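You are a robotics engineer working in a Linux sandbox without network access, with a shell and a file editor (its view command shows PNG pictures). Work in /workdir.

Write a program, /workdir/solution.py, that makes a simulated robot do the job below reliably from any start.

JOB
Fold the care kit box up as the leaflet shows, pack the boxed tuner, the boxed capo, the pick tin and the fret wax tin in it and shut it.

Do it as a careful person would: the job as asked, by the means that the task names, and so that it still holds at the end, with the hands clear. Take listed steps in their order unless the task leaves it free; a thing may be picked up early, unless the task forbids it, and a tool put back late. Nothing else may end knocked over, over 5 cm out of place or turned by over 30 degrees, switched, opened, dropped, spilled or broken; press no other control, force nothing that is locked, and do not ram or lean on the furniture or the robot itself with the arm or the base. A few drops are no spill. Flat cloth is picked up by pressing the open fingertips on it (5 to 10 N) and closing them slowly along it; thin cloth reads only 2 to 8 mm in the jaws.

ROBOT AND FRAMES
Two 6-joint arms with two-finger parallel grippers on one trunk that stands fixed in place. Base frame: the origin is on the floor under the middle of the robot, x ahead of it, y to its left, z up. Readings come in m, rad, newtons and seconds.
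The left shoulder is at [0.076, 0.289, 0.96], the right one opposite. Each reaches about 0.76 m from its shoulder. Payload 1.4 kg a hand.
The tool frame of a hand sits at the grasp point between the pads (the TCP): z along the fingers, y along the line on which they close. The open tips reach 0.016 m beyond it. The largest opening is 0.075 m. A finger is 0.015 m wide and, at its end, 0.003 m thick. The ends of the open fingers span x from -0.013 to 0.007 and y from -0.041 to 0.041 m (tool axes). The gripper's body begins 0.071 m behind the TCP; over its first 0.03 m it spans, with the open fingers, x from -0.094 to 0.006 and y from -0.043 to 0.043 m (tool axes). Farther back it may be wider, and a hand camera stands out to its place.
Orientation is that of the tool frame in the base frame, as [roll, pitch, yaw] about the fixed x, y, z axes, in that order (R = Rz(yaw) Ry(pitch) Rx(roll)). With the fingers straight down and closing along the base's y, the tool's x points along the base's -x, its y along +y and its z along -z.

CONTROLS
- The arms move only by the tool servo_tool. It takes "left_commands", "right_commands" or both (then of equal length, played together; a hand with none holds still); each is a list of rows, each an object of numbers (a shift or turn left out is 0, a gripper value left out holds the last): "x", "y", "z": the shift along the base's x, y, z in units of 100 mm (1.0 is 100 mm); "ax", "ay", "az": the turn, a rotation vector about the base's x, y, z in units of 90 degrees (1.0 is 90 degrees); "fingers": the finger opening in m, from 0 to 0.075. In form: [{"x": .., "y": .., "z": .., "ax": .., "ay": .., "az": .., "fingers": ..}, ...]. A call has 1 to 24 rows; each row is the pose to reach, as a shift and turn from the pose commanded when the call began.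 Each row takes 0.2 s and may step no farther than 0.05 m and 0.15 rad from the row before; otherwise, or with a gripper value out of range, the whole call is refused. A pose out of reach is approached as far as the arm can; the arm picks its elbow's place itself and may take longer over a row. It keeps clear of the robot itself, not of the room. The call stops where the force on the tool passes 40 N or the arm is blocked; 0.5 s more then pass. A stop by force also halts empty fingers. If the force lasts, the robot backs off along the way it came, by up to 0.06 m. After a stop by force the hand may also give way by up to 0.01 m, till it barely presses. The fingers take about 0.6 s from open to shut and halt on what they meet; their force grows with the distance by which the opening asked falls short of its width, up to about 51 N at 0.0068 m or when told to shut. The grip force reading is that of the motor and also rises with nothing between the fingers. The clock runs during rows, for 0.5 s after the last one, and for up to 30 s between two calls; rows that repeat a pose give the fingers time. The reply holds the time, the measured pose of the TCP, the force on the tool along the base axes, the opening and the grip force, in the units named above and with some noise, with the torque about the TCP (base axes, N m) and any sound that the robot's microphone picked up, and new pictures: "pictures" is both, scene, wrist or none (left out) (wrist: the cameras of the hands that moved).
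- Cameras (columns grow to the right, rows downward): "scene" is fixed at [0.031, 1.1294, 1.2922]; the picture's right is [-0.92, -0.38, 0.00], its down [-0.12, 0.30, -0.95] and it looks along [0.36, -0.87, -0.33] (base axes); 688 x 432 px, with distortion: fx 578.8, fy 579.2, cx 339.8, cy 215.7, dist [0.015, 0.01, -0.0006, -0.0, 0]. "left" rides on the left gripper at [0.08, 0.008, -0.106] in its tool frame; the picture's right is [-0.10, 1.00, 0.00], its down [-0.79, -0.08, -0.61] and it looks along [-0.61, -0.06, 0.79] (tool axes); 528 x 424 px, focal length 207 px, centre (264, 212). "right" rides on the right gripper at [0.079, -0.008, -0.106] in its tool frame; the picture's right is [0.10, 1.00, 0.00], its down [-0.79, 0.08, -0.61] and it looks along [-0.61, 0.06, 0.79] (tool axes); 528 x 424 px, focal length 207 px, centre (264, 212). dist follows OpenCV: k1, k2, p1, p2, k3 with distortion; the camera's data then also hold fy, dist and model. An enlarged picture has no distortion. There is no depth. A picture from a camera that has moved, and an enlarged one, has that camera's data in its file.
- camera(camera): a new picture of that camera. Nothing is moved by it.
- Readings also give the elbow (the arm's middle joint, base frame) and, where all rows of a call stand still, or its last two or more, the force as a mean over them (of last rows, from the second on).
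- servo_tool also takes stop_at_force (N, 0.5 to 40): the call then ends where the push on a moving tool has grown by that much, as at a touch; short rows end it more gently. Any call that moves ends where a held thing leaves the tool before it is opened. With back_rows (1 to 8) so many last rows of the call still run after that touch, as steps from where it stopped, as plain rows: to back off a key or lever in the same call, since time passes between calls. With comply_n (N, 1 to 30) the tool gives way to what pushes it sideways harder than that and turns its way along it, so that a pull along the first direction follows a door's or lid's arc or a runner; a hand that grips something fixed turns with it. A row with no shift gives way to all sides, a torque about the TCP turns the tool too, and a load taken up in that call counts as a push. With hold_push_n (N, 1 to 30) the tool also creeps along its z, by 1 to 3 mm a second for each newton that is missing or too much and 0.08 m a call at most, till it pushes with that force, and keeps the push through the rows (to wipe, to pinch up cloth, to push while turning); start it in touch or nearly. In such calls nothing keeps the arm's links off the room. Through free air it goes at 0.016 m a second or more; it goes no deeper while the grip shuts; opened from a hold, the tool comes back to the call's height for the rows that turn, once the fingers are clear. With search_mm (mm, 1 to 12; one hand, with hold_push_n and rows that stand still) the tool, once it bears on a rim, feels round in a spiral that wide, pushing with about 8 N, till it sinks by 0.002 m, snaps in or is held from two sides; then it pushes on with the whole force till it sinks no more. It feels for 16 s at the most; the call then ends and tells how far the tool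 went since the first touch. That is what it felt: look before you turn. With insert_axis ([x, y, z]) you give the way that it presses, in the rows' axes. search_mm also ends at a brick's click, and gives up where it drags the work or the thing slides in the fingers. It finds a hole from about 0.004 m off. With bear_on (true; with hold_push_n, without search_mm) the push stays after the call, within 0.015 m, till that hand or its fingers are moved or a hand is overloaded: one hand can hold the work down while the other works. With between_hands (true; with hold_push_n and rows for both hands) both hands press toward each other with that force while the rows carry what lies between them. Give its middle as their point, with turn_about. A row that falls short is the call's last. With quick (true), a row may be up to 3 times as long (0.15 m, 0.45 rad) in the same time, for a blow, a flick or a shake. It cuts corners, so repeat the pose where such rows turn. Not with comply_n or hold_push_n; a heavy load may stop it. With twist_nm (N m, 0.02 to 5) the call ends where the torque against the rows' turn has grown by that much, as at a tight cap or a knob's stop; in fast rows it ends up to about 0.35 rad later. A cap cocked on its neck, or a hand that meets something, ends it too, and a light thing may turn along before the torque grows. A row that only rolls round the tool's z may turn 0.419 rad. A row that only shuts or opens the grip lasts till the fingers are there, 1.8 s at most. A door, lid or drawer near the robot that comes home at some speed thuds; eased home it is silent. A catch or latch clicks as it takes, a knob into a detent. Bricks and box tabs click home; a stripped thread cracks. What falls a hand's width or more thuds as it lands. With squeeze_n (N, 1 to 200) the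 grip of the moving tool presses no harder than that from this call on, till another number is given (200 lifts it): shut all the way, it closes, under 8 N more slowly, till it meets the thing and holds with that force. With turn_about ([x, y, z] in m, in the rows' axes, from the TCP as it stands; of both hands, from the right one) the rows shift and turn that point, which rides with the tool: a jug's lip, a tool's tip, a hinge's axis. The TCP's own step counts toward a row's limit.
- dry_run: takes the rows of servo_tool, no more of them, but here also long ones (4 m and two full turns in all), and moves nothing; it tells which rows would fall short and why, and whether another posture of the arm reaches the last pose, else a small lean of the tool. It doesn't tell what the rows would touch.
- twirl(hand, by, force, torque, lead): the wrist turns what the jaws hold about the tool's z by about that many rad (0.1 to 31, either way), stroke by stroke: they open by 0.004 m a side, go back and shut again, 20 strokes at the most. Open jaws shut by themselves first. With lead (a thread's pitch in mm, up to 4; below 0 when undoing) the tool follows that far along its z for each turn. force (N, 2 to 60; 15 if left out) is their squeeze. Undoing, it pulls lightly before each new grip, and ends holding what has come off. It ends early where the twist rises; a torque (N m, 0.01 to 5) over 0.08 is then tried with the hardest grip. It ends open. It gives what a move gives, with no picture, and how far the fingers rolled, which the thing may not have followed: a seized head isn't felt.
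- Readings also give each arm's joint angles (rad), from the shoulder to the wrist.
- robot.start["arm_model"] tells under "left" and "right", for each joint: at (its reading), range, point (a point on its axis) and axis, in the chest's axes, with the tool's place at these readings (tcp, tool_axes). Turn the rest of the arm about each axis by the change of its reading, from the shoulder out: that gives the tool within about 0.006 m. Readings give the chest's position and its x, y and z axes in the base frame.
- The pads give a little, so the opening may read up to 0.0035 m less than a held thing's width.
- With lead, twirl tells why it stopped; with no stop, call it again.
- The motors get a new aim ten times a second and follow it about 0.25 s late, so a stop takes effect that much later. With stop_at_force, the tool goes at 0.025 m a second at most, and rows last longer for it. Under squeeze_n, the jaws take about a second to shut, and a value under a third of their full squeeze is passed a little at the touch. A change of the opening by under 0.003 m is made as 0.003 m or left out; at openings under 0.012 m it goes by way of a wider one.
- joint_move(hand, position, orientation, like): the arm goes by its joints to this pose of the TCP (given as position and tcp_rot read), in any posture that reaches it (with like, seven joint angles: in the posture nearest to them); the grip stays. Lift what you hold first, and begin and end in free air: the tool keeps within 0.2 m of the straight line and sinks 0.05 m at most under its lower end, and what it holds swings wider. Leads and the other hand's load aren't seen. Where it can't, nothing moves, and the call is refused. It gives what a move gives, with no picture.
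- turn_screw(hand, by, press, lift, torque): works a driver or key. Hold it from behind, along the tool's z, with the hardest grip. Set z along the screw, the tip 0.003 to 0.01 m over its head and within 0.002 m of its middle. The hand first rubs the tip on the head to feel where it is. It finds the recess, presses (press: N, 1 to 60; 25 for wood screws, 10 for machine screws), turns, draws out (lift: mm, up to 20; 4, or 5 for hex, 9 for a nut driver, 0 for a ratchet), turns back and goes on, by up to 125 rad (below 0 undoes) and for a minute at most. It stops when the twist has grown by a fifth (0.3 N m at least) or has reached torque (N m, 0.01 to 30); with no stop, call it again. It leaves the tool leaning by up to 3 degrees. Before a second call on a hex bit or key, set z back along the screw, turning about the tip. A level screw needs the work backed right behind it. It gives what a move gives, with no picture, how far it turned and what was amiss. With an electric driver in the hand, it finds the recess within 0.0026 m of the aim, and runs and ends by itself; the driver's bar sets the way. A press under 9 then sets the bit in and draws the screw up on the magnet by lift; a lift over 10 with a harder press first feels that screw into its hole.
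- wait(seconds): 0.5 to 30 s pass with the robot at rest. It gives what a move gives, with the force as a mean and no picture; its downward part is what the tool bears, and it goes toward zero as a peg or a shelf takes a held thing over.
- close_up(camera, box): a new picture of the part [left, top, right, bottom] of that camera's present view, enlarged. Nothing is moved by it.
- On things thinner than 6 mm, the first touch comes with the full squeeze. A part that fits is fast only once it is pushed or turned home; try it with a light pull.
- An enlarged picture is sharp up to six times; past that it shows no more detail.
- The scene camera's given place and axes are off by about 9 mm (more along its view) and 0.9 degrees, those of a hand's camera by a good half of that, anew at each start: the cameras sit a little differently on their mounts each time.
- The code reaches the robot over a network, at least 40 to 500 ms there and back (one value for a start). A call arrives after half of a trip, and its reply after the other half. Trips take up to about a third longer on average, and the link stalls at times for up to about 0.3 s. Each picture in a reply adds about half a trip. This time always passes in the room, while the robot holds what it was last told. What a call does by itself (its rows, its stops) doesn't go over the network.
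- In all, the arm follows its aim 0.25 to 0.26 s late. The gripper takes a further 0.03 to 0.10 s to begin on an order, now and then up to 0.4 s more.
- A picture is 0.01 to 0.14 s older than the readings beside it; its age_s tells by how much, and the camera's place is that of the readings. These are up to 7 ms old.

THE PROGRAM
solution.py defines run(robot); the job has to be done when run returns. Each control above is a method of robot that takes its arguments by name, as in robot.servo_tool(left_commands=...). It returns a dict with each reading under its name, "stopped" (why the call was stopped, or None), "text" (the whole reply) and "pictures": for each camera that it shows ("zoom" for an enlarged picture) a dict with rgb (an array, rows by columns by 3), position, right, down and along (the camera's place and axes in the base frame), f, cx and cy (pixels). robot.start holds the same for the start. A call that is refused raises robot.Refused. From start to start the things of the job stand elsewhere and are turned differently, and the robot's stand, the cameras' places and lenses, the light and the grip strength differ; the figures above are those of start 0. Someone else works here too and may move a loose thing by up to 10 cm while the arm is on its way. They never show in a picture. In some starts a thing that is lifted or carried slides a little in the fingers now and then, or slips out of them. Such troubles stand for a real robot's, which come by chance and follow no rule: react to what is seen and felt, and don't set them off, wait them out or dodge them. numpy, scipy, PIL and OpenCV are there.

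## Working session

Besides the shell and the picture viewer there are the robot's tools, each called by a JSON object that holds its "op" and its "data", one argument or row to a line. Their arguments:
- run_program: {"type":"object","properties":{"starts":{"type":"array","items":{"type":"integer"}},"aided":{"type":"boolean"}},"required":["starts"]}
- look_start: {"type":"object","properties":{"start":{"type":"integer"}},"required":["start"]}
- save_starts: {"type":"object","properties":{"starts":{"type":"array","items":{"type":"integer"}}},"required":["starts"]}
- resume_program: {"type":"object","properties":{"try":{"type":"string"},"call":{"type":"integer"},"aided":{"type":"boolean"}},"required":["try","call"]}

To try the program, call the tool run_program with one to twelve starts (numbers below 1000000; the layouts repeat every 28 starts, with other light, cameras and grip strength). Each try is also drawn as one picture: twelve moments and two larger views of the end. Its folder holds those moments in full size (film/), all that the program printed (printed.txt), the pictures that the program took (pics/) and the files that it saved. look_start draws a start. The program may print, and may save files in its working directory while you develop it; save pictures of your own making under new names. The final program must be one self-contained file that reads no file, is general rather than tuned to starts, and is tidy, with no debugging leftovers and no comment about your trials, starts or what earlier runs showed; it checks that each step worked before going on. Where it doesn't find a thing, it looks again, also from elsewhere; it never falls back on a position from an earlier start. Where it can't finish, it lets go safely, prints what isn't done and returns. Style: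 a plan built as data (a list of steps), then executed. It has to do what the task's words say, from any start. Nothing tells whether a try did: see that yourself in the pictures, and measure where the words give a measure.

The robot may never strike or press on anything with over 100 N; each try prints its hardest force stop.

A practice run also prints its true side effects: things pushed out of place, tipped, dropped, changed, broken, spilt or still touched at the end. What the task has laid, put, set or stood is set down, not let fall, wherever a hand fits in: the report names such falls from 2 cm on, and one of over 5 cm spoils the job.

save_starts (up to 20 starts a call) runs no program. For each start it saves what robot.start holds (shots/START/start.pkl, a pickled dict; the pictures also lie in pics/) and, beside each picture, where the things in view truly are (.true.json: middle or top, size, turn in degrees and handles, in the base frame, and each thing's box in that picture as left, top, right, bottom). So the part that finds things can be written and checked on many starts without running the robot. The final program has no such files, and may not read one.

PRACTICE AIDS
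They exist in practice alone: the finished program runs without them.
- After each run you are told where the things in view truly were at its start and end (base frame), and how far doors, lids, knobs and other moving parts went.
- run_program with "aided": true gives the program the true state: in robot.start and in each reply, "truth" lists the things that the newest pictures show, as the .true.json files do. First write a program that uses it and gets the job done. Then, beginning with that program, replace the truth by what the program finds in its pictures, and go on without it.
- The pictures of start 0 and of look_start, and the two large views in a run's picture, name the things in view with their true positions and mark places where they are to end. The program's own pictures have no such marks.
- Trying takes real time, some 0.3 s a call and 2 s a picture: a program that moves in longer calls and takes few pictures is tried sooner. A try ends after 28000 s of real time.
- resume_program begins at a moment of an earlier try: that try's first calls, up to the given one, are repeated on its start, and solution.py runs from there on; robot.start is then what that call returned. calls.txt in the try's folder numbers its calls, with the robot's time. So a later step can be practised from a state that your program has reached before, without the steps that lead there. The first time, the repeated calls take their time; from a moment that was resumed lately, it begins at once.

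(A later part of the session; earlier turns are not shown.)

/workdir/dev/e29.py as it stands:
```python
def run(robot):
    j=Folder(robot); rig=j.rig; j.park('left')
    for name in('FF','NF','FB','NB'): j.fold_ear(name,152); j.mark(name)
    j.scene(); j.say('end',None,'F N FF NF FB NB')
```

```bash
cd /workdir && ls && wc -l src/*.py dev/f_fold.py dev/dbg.py dev/e29.py && cat src/a_math.py src/b_card.py
```

```text
cal.pkl
dev
log.jsonl
mk
mont.py
pics
runs
shots
show.py
solution.py
src
start0
   87 src/a_math.py
   42 src/b_card.py
  144 src/c_see.py
  118 src/d_rig.py
   40 src/e_job.py
  148 dev/f_fold.py
   41 dev/dbg.py
    4 dev/e29.py
  624 total
"""Folds the care kit box, packs the four goods in it and shuts it."""
import cv2
import numpy as np
from scipy.spatial.distance import cdist
from scipy.spatial.transform import Rotation
SIDE={'left':1,'right':-1}
OTHER={'left':'right','right':'left'}
X,Y,Z=np.eye(3)
DOWN=np.diag([-1.,1.,-1.])
BOARD_Z=0.753
HALF=0.0015
TIP=0.016
OPEN=0.075
class Trouble(Exception):
    """A step could not be done."""
def vec(*a): return np.array(a,float)
def unit(v): return v/np.linalg.norm(v)
def rot(v):
    """Rotation matrix of a rotation vector."""
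    x,y,z=v; a=(x*x+y*y+z*z)**0.5
    if a<1e-12: return np.eye(3)
    K=np.array([[0,-z,y],[z,0,-x],[-y,x,0]])/a
    return np.eye(3)+np.sin(a)*K+(1-np.cos(a))*K@K
def turn(axis,degrees): return rot(np.asarray(axis)*np.radians(degrees))
def rotvec(R): return Rotation.from_matrix(R).as_rotvec()
def hand_axes(yaw,lean_x=0,lean_y=0):
    """Fingers down, yawed about the vertical, the wrist leaning so many degrees toward +x and +y."""
    return rot(np.radians([-lean_y,lean_x,0]))@turn(Z,yaw)@DOWN
def solve(residuals,x,sigma,scale,prior=0,rounds=3):
    """Robust Gauss-Newton fit with a Gaussian prior; gives the parameters, residuals and standard deviations."""
    for _ in range(rounds):
        r=residuals(x); J=np.array([(residuals(x+d)-r)*1e3 for d in np.diag(sigma)*1e-3]).T
        w=1/(1+(r/scale)**2)**2/scale**2; H=J.T@(J*w[:,None])+np.eye(len(x))
        x=x-sigma*np.linalg.solve(H,J.T@(w*r)+(x-prior)/sigma)
    return x,residuals(x),np.sqrt(np.diag(np.linalg.inv(H)))*sigma
JOINT_LOW=vec(-2.583,-1.535,0.035,-1.535,0.035,-2.059)
JOINT_HIGH=vec(3.019,2.059,3.054,1.535,3.106,2.059)
WRIST=vec(-0.044,0,-0.1663)
STIFF=vec(300,345,350,25,14,14)
GIVE=vec(0.28,0.46,0.24,0.18,0.05,0.23)
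FLEX=vec(0.001,0.0012,0.0016,0.0125,0.022,0.01)
DEAD=np.radians([0.15,0.35,0.35,0.45,0.45,0.5])
def inverse(h,p,R):
    """Joint angles for a tool pose, and how far they stay from the arm's limits."""
    s=SIDE[h]; W=p+R@WRIST-vec(0.06,0.3*s,0.96); a=np.arctan2(W[1],W[0]); M=rot(-a*Z)@R@DOWN
    tilt=-np.arcsin(np.clip(M[1,2],-1,1)); pitch=np.arctan2(M[0,2],M[2,2]); roll=np.arctan2(M[1,0],M[1,1])
    u=np.hypot(W[0],W[1])-0.02+0.074*np.sin(pitch); v=W[2]+0.074*np.cos(pitch)
    upper,fore=0.264,np.hypot(0.245,0.06); d=np.hypot(u,v)
    bend=np.arccos(np.clip((d*d-upper**2-fore**2)/(2*upper*fore),-1,1))
    shoulder=np.arctan2(u,v)-np.arctan2(fore*np.sin(bend),upper+fore*np.cos(bend)); elbow=bend+np.arctan2(0.06,0.245)
    q=vec(-s*a,shoulder,elbow,pitch-shoulder-elbow+np.pi,np.pi/2+s*tilt,s*roll)
    return q,min(np.min(q-JOINT_LOW),np.min(JOINT_HIGH-q),(upper+fore-d)*10)
def chain(h,q):
    """Tool pose, and the joints' axes and places, at these joint angles."""
    s=SIDE[h]; A=rot(-s*q[0]*Z); foot=vec(0.06,0.3*s,0.96); shoulder=foot+A[:,0]*0.02
    elbow=shoulder+A@rot(q[1]*Y)[:,2]*0.264; knuckle=elbow+A@rot((q[1]+q[2]-np.pi/2)*Y)@[0.245,0,0.06]
    B=A@rot((q[1]+q[2]+q[3]-np.pi)*Y); wrist=knuckle-B[:,2]*0.074
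    C=B@rot(s*(q[4]-np.pi/2)*X); R=C@rot(s*q[5]*Z)@DOWN
    return wrist-R@WRIST,R,np.array([-s*Z,A[:,1],A[:,1],A[:,1],s*B[:,0],s*C[:,2]]),np.array([foot,shoulder,elbow,knuckle,wrist,wrist])
def torques(h,q,force,at):
    """Joint torques of a force at a point given in tool axes."""
    p,R,axes,joints=chain(h,q)
    return np.sum(axes*np.cross(p+R@at-joints,force),1)
def weight_torques(h,q):
    """Joint torques of the arm's own weight."""
    p,R,axes,j=chain(h,q); out=np.zeros(6)
    for last,mass,at in((2,1.4,(j[1]+j[2])/2),(3,1.0,(j[2]+j[3])/2),(3,0.45,j[3]),(4,0.4,j[4]),(6,0.8,p+R@[-0.03,0,-0.1])):
        out[:last]+=np.sum(axes*np.cross(at-j,-9.81*mass*Z),1)[:last]
    return out
class Arm:
    """How an arm's true pose differs from its readings: joint offsets, a shift, and its camera's mount and lens."""
    SIGMA=np.r_[0.01,0.012,0.012,0.05,0.03,0.045,0.014,0.005,0.005,[0.004]*3,[0.007]*3,0.005]
    PRIOR=np.r_[0,-0.017,0,0.02,0,0,0.008,np.zeros(8),0.004]
    def __init__(self,h): self.h=h; self.x=self.PRIOR.copy()
    def bent(self,q,command):
        """Joint angles with the give under the arm's weight and under the load that the servo error tells."""
        e=q-command
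        return q+FLEX*weight_torques(self.h,q)+GIVE*(e-np.clip(e,-DEAD,DEAD))
    def pose(self,bent,x=None):
        x=self.x if x is None else x
        p,R=chain(self.h,bent+x[:6])[:2]
        return p+x[6:9],R
    def aim(self,p,R,force,at):
        """Joint readings at which the tool truly stands at p, R, and the commands for it to exert the force there."""
        q,margin=inverse(self.h,p-self.x[6:9],R); lead=torques(self.h,q,force,at)/STIFF
        q=q-self.x[:6]-FLEX*weight_torques(self.h,q)+GIVE*lead
        return q,q+lead,margin
def both_sides(points): return list(points)+[(-x,y) for x,y in reversed(points)]
class Panel:
    """A flat part of the blank; its outline is in the axes of the unfolded blank."""
    def __init__(self,parent,crease,outward,outline):
        self.parent=parent; self.outline=np.c_[np.array(outline)/1000,np.zeros(len(outline))]
        self.crease=vec(*crease,0)/1000; self.outward=vec(*outward,0); self.axis=np.cross(self.outward,Z)
        points,normals=[],[]
        for a,b in zip(self.outline,np.roll(self.outline,-1,0)):
            n=int(np.linalg.norm(b-a)/0.005)
            points+=[a+(b-a)*(i+0.5)/n for i in range(n)]; normals+=[unit(np.cross(b-a,Z))]*n
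        self.points,self.normals=np.array(points),np.array(normals)
def make_panels():
    """The blank in mm: x across it, y toward the front wall, origin in the middle of the base."""
    P={'base':Panel(None,(0,0),(0,1),both_sides([(86.5,-76.6),(86.5,76.5)])),
       'W':Panel('base',(0,76.5),(0,1),both_sides([(86.8,76.5),(86.8,124.6)])),
       'T':Panel('W',(0,124.6),(0,1),both_sides([(83,124.6),(83,131.6)])),
       'I':Panel('T',(0,131.6),(0,1),both_sides([(81.7,131.6),(81.7,177),(64,177),(62,180),(31,180),(29,177)])),
       'B':Panel('base',(0,-76.6),(0,-1),both_sides([(86.5,-124.6),(86.5,-76.6)])),
       'L':Panel('B',(0,-124.6),(0,-1),both_sides([(83,-268),(83,-124.6)])),
       'LF':Panel('L',(0,-267.8),(0,-1),both_sides([(65.5,-307.8),(77.5,-267.8)]))}
    wing=[(82,-261.5),(122,-246),(122,-174.5),(113.6,-158.3),(106.3,-146.3),(98,-137.7),(90,-132.7),(82,-131.3)]
    for n,s in(('F',1),('N',-1)):
        def mirrored(points,s=s): return [(s*x,y) for x,y in points][::s]
        P[n]=Panel('base',(s*86.5,0),(s,0),mirrored([(86.5,-73.6),(134.4,-73.6),(134.4,73.6),(86.5,73.6)]))
        P[n+'F']=Panel(n,(0,73.2),(0,1),mirrored([(89.5,73.2),(132.5,73.2),(132.5,113.5),(122,133.1),(89.5,133.1)]))
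        P[n+'B']=Panel(n,(0,-73.2),(0,-1),mirrored([(89.5,-129.3),(122.5,-129.3),(132.5,-109),(132.5,-73.2),(89.5,-73.2)]))
        P[n+'W']=Panel('L',(s*82,0),(s,0),mirrored(wing))
    return P
PANELS=make_panels()
def panel_frames(R,t,angles):
    """For every panel, the rotation and shift from the unfolded blank's axes into the room."""
    frames={'base':(R,t)}
    for name,panel in PANELS.items():
        if panel.parent:
            R,t=frames[panel.parent]; fold=turn(panel.axis,angles.get(name,0))
            frames[name]=(R@fold,t+R@(panel.crease-fold@panel.crease))
    return frames
def placed(frames,names,points):
    out=np.empty_like(points)
    for name in set(names):
        k=names==name; out[k]=points[k]@frames[name][0].T+frames[name][1]
    return out
```

```bash
cd /workdir && cat src/c_see.py src/d_rig.py
```

```text
class Camera:
    def __init__(self,R,t,f,centre): self.R,self.t,self.f,self.centre=R,t,f,centre
    def moved(self,x): return Camera(rot(x[3:6])@self.R,self.t+x[:3],self.f,self.centre)
    def carried(self,p,R): return Camera(R@self.R,p+R@self.t,self.f,self.centre)
    def local(self,points): return (points-self.t)@self.R
    def pixels(self,points):
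        q=self.local(points)
        return q[...,:2]/np.maximum(q[...,2:],1e-3)*self.f+self.centre
    def on_level(self,uv,z):
        """Where the rays through these pixels meet the level z."""
        uv=(np.asarray(uv,float)-self.centre)/self.f; d=np.concatenate([uv,np.ones_like(uv[...,:1])],-1)@self.R.T
        return self.t+d*(z-self.t[2])/np.minimum(d[...,2:],-1e-3)
    def fill(self,image,polygon,value):
        """Draws a flat polygon, cut off just before the lens."""
        q=self.local(polygon); near=0.02; kept=[]
        for a,b in zip(q,np.roll(q,-1,0)):
            if a[2]>=near: kept.append(a)
            if (a[2]>=near)!=(b[2]>=near): kept.append(a+(b-a)*(near-a[2])/(b[2]-a[2]))
        if len(kept)>2:
            q=np.array(kept)
            cv2.fillPoly(image,[np.round((q[:,:2]/q[:,2:]*self.f+self.centre)*8).astype(np.int32)],value,shift=3)
    def fill_hull(self,image,points):
        points=points[self.local(points)[:,2]>0.01]
        if len(points)>2: cv2.fillConvexPoly(image,cv2.convexHull(np.round(np.clip(self.pixels(points),-4000,4000)).astype(np.int32)),1)
def corners(xs,ys,zs): return np.array([[x,y,z] for x in xs for y in ys for z in zs])
def hand_solids(opening):
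    """Convex solids, in tool axes, that together cover a gripper."""
    sections=[(0,-0.011,0.003),(0.028,-0.033,0.008),(0.055,-0.06,0.018),(0.072,-0.093,0.022)]
    solids=[corners((-0.093,0.005),(-0.045,0.045),(-0.058,-0.088)),corners((-0.075,-0.013),(-0.03,0.03),(-0.088,-0.2))]
    for s in(1,-1):
        rings=[corners((back,0.005),(s*opening/2,s*(opening/2+thick)),[TIP-up]) for up,back,thick in sections]
        solids+=[np.r_[rings[0],rings[1]],np.concatenate(rings[1:])]
    return solids
def sample(image,uv):
    uv=uv.astype(np.float32)
    return cv2.remap(image,uv[...,0],uv[...,1],cv2.INTER_LINEAR,borderMode=cv2.BORDER_REPLICATE)
def find_edges(feature,hidden,uv,normals,reach):
    """The pixels along the normals at which the feature falls most, and the sizes of these falls."""
    steps=np.arange(-reach-2,reach+3); grid=uv[:,None]+steps[None,:,None]*normals[:,None]
    profile=sample(feature,grid); fall=(profile[:,:-2]-profile[:,2:])*(sample(hidden,grid)[:,1:-1]==0)
    k=np.argmax(fall[:,1:-1]*(1-0.4*(steps[2:-2]/reach)**2),1)+1; i=np.arange(len(k))
    a,b,c=fall[i,k-1],fall[i,k],fall[i,k+1]
    offset=steps[k+1]+np.clip(0.5*(a-c)/np.minimum(a-2*b+c,-1e-6),-1,1)
    return uv+offset[:,None]*normals,b
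class View:
    """A hand camera's picture with the arm's state at that moment."""
    def __init__(self,arm,picture,read,bent,opening,other):
        self.arm,self.bent,self.opening,self.other=arm,bent,opening,other
        self.rgb=np.asarray(picture['rgb']); self.shape=self.rgb.shape[:2]; p,R=read
        axes=np.array([picture['right'],picture['down'],picture['along']]).T
        self.mount=Camera(R.T@axes,R.T@(picture['position']-p),picture['f'],vec(picture['cx'],picture['cy'])-0.5)
        self.smooth=cv2.GaussianBlur(self.rgb.astype(np.float32),(0,0),0.7)
        self.warmth=np.log((self.smooth[...,0]+15)/(self.smooth[...,2]+15))
        self.light=np.log(self.smooth.sum(2)+60)
    def on_tool(self,x=None):
        x=self.arm.x if x is None else x
        camera=self.mount.moved(x[9:15]); camera.f*=1+x[15]
        return camera
    def camera(self,x=None): return self.on_tool(x).carried(*self.arm.pose(self.bent,x))
    def hidden(self,grow=4):
        """Mask of what the two hands cover."""
        own=np.zeros(self.shape,np.uint8); far=own.copy(); p,R,opening=self.other
        for solid in hand_solids(self.opening): self.on_tool().fill_hull(own,solid)
        for solid in hand_solids(opening)+[corners((-0.02,0.1),(-0.02,0.02),(-0.1,-0.13))]: self.camera().fill_hull(far,p+solid@R.T)
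        return cv2.dilate(own,None,iterations=grow)|cv2.dilate(far,None,iterations=grow+4)
    def finger_edges(self):
        """Points on the outlines of the open fingers' ends: in tool axes, where they show, and their normals."""
        camera=self.on_tool(); up=np.arange(0.002,0.026,0.002); n=len(up); half=self.opening/2; found=[]
        shifts=np.stack(np.meshgrid(*[np.arange(-26,27)]*2),-1).reshape(-1,1,2)
        for s in(1,-1):
            outer=np.c_[np.full(n,0.005),s*(half+0.0032+0.18*up),TIP-up]; inner=np.c_[-0.01-0.7*up,np.full(n,s*(half+0.0011)),TIP-up]
            points=np.r_[outer,inner,[[0.005,s*(half+0.0012),TIP]]]; uv=camera.pixels(points)
            a,b=unit(uv[n-1]-uv[0]),unit(uv[2*n-1]-uv[n])
            normals=np.array([[s*a[1],-s*a[0]]]*n+[[-s*b[1],s*b[0]]]*n+[[0,-1]])
            score=np.clip(sample(self.light,uv+shifts+2*normals)-sample(self.light,uv+shifts-2*normals),-0.5,0.5)
            uv=uv+shifts[np.argmax(score.mean(1)+0.15*score[:,-1])]
            seen,size=find_edges(-self.light,np.zeros(self.shape,np.uint8),uv,normals,3); ok=size>0.15
            found.append((points[ok],seen[ok],normals[ok]))
        return [np.concatenate(part) for part in zip(*found)]
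def card_outline(camera,frames,hidden):
    """Points of the card's edges that show against the background: panel names, unfolded points, pixel normals."""
    card=np.zeros(hidden.shape,np.uint8); size=np.array(hidden.shape[::-1]); names,points,normals=[],[],[]
    for name,(R,t) in frames.items(): camera.fill(card,PANELS[name].outline@R.T+t,1)
    for name,(R,t) in frames.items():
        panel=PANELS[name]; flat=panel.points+Z*HALF*np.sign((camera.t-t)@R[:,2]); room=flat@R.T+t; uv=camera.pixels(room)
        along=camera.pixels(room+np.cross(Z,panel.normals)@R.T*0.001)-uv; n=along[:,::-1]*[1,-1]
        n*=np.sign(np.sum(n*(camera.pixels(room+panel.normals@R.T*0.001)-uv),1))[:,None]/(np.linalg.norm(n,axis=1)[:,None]+1e-9)
        def at(image,d,uv=uv,n=n): return image[tuple(np.clip(np.round(uv+d*n).astype(int),0,size-1).T[::-1])]
        ok=(camera.local(room)[:,2]>0.04)&(uv>5).all(1)&(uv<size-6).all(1)
        ok&=(at(card,3)==0)&(at(card,6)==0)&(at(card,-3)==1)&(at(hidden,0)==0)
        names+=[name]*ok.sum(); points.append(flat[ok]); normals.append(n[ok])
    return np.array(names),np.concatenate(points),np.concatenate(normals)
def match_outline(view,camera,frames,hidden,reach):
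    """The card's outline points with the picture's edges nearest to them, and how many were sought."""
    names,points,normals=card_outline(camera,frames,hidden)
    if not len(names): return names,points,normals,normals,0
    seen,size=find_edges(view.warmth,hidden,camera.pixels(placed(frames,names,points)),normals,reach); ok=size>0.06
    return names[ok],points[ok],seen[ok],normals[ok],len(ok)
def misses(camera,points,seen,normals): return np.sum((camera.pixels(points)-seen)*normals,1)
def search_blank(view):
    """Coarse place and yaw of the flat blank anywhere on the table, with a score."""
    cell=0.004; camera=view.camera(); xs,ys=np.arange(0.05,0.85,cell),np.arange(-0.75,0.75,cell)
    grid=np.stack(np.meshgrid(xs,ys,[BOARD_Z],indexing='ij'),-1)[:,:,0]; uv=camera.pixels(grid)
    known=((uv>0).all(2)&(uv<np.array(view.shape[::-1])-1).all(2)&(sample(view.hidden(14),uv)==0)).astype(np.float32)
    top=sample(view.warmth,uv)*known
    local=cv2.GaussianBlur(top,(0,0),5)/(cv2.GaussianBlur(known,(0,0),5)+1e-6)
    contrast=np.clip(top-local,-0.12,0.12)*known; best=(-1,)
    for yaw in range(-30,31,3):
        shape=np.zeros((181,181),np.uint8)
        for panel in PANELS.values():
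            cv2.fillPoly(shape,[np.round((panel.outline@turn(Z,yaw).T)[:,1::-1]/cell+90).astype(np.int32)],1)
        shape=cv2.morphologyEx(shape,cv2.MORPH_CLOSE,None).astype(np.float32); kernel=shape-cv2.GaussianBlur(shape,(0,0),5)
        score=cv2.filter2D(contrast,-1,kernel/np.abs(kernel).sum(),borderType=cv2.BORDER_CONSTANT)
        i,j=np.unravel_index(np.argmax(score),score.shape)
        best=max(best,(score[i,j],xs[i],ys[j],yaw))
    return best
def align(view,frames,span):
    """Fits the camera's pose to the card from an aim up to span degrees off; gives the matched edge points or None."""
    start=view.camera(); hidden=view.hidden(10); names,points,normals=card_outline(start,frames,hidden)
    if len(names)<25: return None
    room=placed(frames,names,points); soft=cv2.GaussianBlur(view.warmth,(0,0),2.5); steps=np.arange(-span,span+1)
    def score(x):
        uv=start.moved(x).pixels(room)[None]
        return np.clip(sample(soft,uv-5*normals)-sample(soft,uv+5*normals),-0.3,0.3).mean()
    x=max((np.r_[0,0,0,start.R@np.radians(w)] for w in corners(steps,steps,steps[::2]*0.7)),key=score)
    for reach in(14,10,7,5,3,3):
        names,points,seen,normals,sought=match_outline(view,start.moved(x),frames,hidden,reach)
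        if len(names)<20: return None
        room=placed(frames,names,points)
        x,r,_=solve(lambda y:misses(start.moved(y),room,seen,normals),x,np.r_[[0.015]*3,[0.07]*3],reach/3)
    ok=np.abs(r)<1.2
    return (points[ok],seen[ok],normals[ok]) if ok.sum()>max(20,0.55*sought) else None
def calibrate(arms,shots,place):
    """Fits both arms' errors and the flat blank's place (x, y, yaw) to all the shots (view, card edges, finger edges)."""
    def residuals(x):
        R,t=turn(Z,x[34]),vec(x[32],x[33],BOARD_Z+HALF); out=[]
        for view,(points,seen,normals),fingers in shots:
            own=x[:16] if view.arm.h=='left' else x[16:32]
            out+=[misses(view.camera(own),points@R.T+t,seen,normals)*0.4,misses(view.on_tool(own),*fingers)]
        return np.concatenate(out)
    x=np.r_[arms['left'].x,arms['right'].x,place]; prior=np.r_[Arm.PRIOR,Arm.PRIOR,place]
    for scale in(30,8,2,1): x,r,_=solve(residuals,x,np.r_[Arm.SIGMA,Arm.SIGMA,0.05,0.05,10],scale,prior,2)
    arms['left'].x,arms['right'].x=x[:16],x[16:32]
    return x[32:],float(np.median(np.abs(r)))
class Goal:
    """A true tool pose with an opening, and a force that the tool is to exert at a point in its own axes."""
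    def __init__(self,p,R,opening,force=(0,0,0),at=(0,0,TIP)):
        self.p,self.R,self.opening,self.force,self.at=np.array(p,float),R,opening,np.array(force,float),np.array(at,float)
    def but(self,**changes): return Goal(**{**vars(self),**changes})
    def shifted(self,d): return self.but(p=self.p+d)
    def toward(self,o,u):
        def mix(a,b): return a+(b-a)*u
        return Goal(mix(self.p,o.p),rot(rotvec(o.R@self.R.T)*u)@self.R,o.opening,mix(self.force,o.force),mix(self.at,o.at))
    def gap(self,o): return np.linalg.norm(o.p-self.p)+0.001*np.linalg.norm(o.force-self.force),np.linalg.norm(rotvec(o.R@self.R.T))
def finger_end(R,opening,finger):
    """In tool axes, the lowest spot on the end of one finger (+1 or -1 along the tool's y, 0 for the middle)."""
    return vec(-0.002-0.006*np.tanh(R[2,0]*12),finger*opening/2,TIP)
def tip_goal(point,R,opening=0.0,finger=0,force=(0,0,0)):
    """The goal that puts a finger's end at a point."""
    at=finger_end(R,opening,finger)
    return Goal(point-R@at,R,opening,force,at)
class Rig:
    """Both arms, moved and read in true coordinates."""
    def __init__(self,robot):
        self.robot,self.reply=robot,robot.start; self.arms={h:Arm(h) for h in SIDE}
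        self.command={h:self.read(h) for h in SIDE}; self.trim={h:np.zeros(6) for h in SIDE}
        self.goal={h:Goal(*self.pose(h),OPEN) for h in SIDE}
    def read(self,h): return np.array(self.reply[h+'_position']),Rotation.from_euler('xyz',self.reply[h+'_tcp_rot']).as_matrix()
    def opening(self,h): return self.reply[h+'_opening']
    def grip(self,h): return self.reply[h+'_gripper_force']
    def bent(self,h): return self.arms[h].bent(inverse(h,*self.read(h))[0],inverse(h,*self.command[h])[0])
    def pose(self,h): return self.arms[h].pose(self.bent(h))
    def tip(self,h,finger=0):
        p,R=self.pose(h)
        return p+R@finger_end(R,self.opening(h),finger)
    def view(self,h):
        """The hand camera's picture of the last reply, or else a new one."""
        pictures=self.reply.get('pictures') or {}
        picture=pictures[h] if h in pictures else self.robot.camera(camera=h)['pictures'][h]
        return View(self.arms[h],picture,self.read(h),self.bent(h),self.opening(h),(*self.pose(OTHER[h]),self.opening(OTHER[h])))
    def row(self,h,goal,trim):
        _,command,margin=self.arms[h].aim(goal.p,goal.R,goal.force,goal.at)
        if margin<0: raise Trouble(f'the {h} hand cannot reach {goal.p.round(3)}')
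        return (*chain(h,command+trim)[:2],goal.opening)
    def move(self,step=0.035,hold=1,look=False,squeeze=None,**paths):
        """Takes each named hand through its goal or list of goals; step is the way made in one row."""
        paths={h:[self.goal[h]]+(g if isinstance(g,list) else [g]) for h,g in paths.items()}; rows={h:[] for h in paths}
        for i in range(1,max(map(len,paths.values()))):
            legs={h:(g[min(i-1,len(g)-1)],g[min(i,len(g)-1)]) for h,g in paths.items()}
            n=max(1,*(int(np.ceil(max(a.gap(b)[0]/step,a.gap(b)[1]/min(0.13,step*8)))) for a,b in legs.values()))
            for h,(a,b) in legs.items():
                for j in range(1,n+1):
                    self.trim[h]=self.trim[h]*max(0,1-a.gap(b)[0]/n/0.03)
                    rows[h].append(self.row(h,a.toward(b,j/n),self.trim[h]))
        for h in paths: self.goal[h]=paths[h][-1]
        return self.play(rows,hold,look,squeeze)
    def settle(self,*hands,look=False):
        """Takes out what the joints' friction has left of the way to the goals."""
        for h in hands:
            g=self.goal[h]; error=self.arms[h].aim(g.p,g.R,g.force,g.at)[0]-inverse(h,*self.read(h))[0]
            self.trim[h]=self.trim[h]+np.clip(error,-0.03,0.03)*0.8
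        return self.play({h:[self.row(h,self.goal[h],self.trim[h])] for h in hands},1,look,None)
    def play(self,rows,hold,look,squeeze):
        """Sends rows of commanded poses, split where they step too far; tells whether they all ran."""
        last={h:(*self.command[h],None) for h in rows}; fine={h:[] for h in rows}
        for poses in zip(*rows.values()):
            legs={h:(Goal(*last[h]),Goal(*pose)) for h,pose in zip(rows,poses)}
            n=max(1,*(int(np.ceil(max(a.gap(b)[0]/0.048,a.gap(b)[1]/0.145))) for a,b in legs.values()))
            for h,(a,b) in legs.items(): fine[h]+=[a.toward(b,(j+1)/n) for j in range(n)]
            last=dict(zip(rows,poses))
        for goals in fine.values(): goals+=[goals[-1]]*hold
        count=max(map(len,fine.values()))
        for first in range(0,count,24):
            call={'pictures':'wrist'} if look and first+24>=count else {}
            if squeeze: call['squeeze_n']=squeeze
            for h,goals in fine.items():
                p,R=self.command[h]
                call[h+'_commands']=[dict(zip(('x','y','z','ax','ay','az','fingers'),map(float,np.r_[(g.p-p)*10,rotvec(g.R@R.T)*2/np.pi,np.clip(g.opening,0,OPEN)]))) for g in goals[first:first+24]]
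            self.reply=self.robot.servo_tool(**call)
            if self.reply['stopped'] or any('reach' in key for key in self.reply):
                for h in fine:
                    self.command[h]=self.read(h); self.trim[h]=np.zeros(6); self.goal[h]=Goal(*self.pose(h),self.goal[h].opening)
                raise Trouble(self.reply['stopped'] or 'an arm fell short of its path')
            for h,goals in fine.items(): g=goals[first:first+24][-1]; self.command[h]=(g.p,g.R)
def finger_balls():
    """Balls (x, y beyond the pad, z, radius) that fill one finger."""
    balls=[]
    for up in np.arange(0.0015,0.07,0.007):
        back=np.interp(up,[0,0.02,0.055,0.07],[-0.011,-0.027,-0.06,-0.09]); r=np.interp(up,[0,0.028,0.065],[0.0015,0.0036,0.01])
        balls+=[(x,r,TIP-up,r) for x in np.linspace(back+r,0.005-r,int((0.005-back)/(0.006+r))+1)]
    return np.array(balls)
FINGER=finger_balls()
PALM=np.array([(x,y,-0.073,0.017) for x in(-0.08,-0.056,-0.032,-0.008) for y in(-0.03,0,0.03)]+[(-0.044,0,z,0.03) for z in(-0.1,-0.125,-0.15,-0.175)]+[(0.086,0,-0.115,0.026)]+[(x,0,-0.115,0.012) for x in(0,0.02,0.04,0.06)])
def arm_balls(h,goal):
    """Balls (place and radius) that fill an arm, the fingers' first, and how far the joints stay from their limits."""
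    q,margin=inverse(h,goal.p,goal.R); _,_,axes,(_,shoulder,elbow,knuckle,wrist,_)=chain(h,q)
    hand=np.concatenate([FINGER*[1,s,1,1]+[0,s*goal.opening/2,0,0] for s in(1,-1)]+[PALM]); hand[:,:3]=hand[:,:3]@goal.R.T+goal.p
    motor=axes[4]*SIDE[h]; fore=elbow+rot(-axes[1]*0.74)@(knuckle-elbow)*0.28
    rods=((shoulder,elbow,0.04,8),(fore,knuckle,0.04,8),(knuckle-axes[3]*0.02,knuckle+axes[3]*0.02,0.034,2),(wrist+motor*0.035,wrist+motor*0.066,0.033,2),(knuckle,wrist+motor*0.035,0.027,3))
    return np.concatenate([hand]+[np.c_[np.linspace(a,b,n),np.full(n,r)] for a,b,r,n in rods]),margin
def platform_gap(balls):
    beyond=np.maximum(np.c_[balls[:,0]-0.162,np.abs(balls[:,1])-0.43,np.abs(balls[:,2]-0.839)-0.029],0)
    return np.min(np.linalg.norm(beyond,axis=1)-balls[:,3])
def ball_gap(a,b): return np.min(cdist(a[:,:3],b[:,:3])-a[:,3:]-b[:,3])
def card_gap(balls,frames,skip=()):
    gaps=[1]
    for name,(R,t) in frames.items():
        if name not in skip:
            local=(balls[:,:3]-t)@R; outline=PANELS[name].outline
            gaps.append(np.min(np.linalg.norm(local-np.clip(local,outline.min(0),outline.max(0)),axis=1)-balls[:,3])-HALF)
    return min(gaps)
def clearance(h,goal):
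    """How far a goal keeps from the arm's limits and from the robot's platform; it is usable above zero."""
    balls,margin=arm_balls(h,goal)
    return min(margin-0.1,platform_gap(balls)-0.03)
def within_reach(h,goal):
    """The nearest usable goal on the way from this one to the middle of the arm's range."""
    middle=vec(0.38,0.2*SIDE[h],goal.p[2])
    for u in np.linspace(0,1,21):
        g=goal.but(p=goal.p+(middle-goal.p)*u)
        if clearance(h,g)>0: return g
    return None
```

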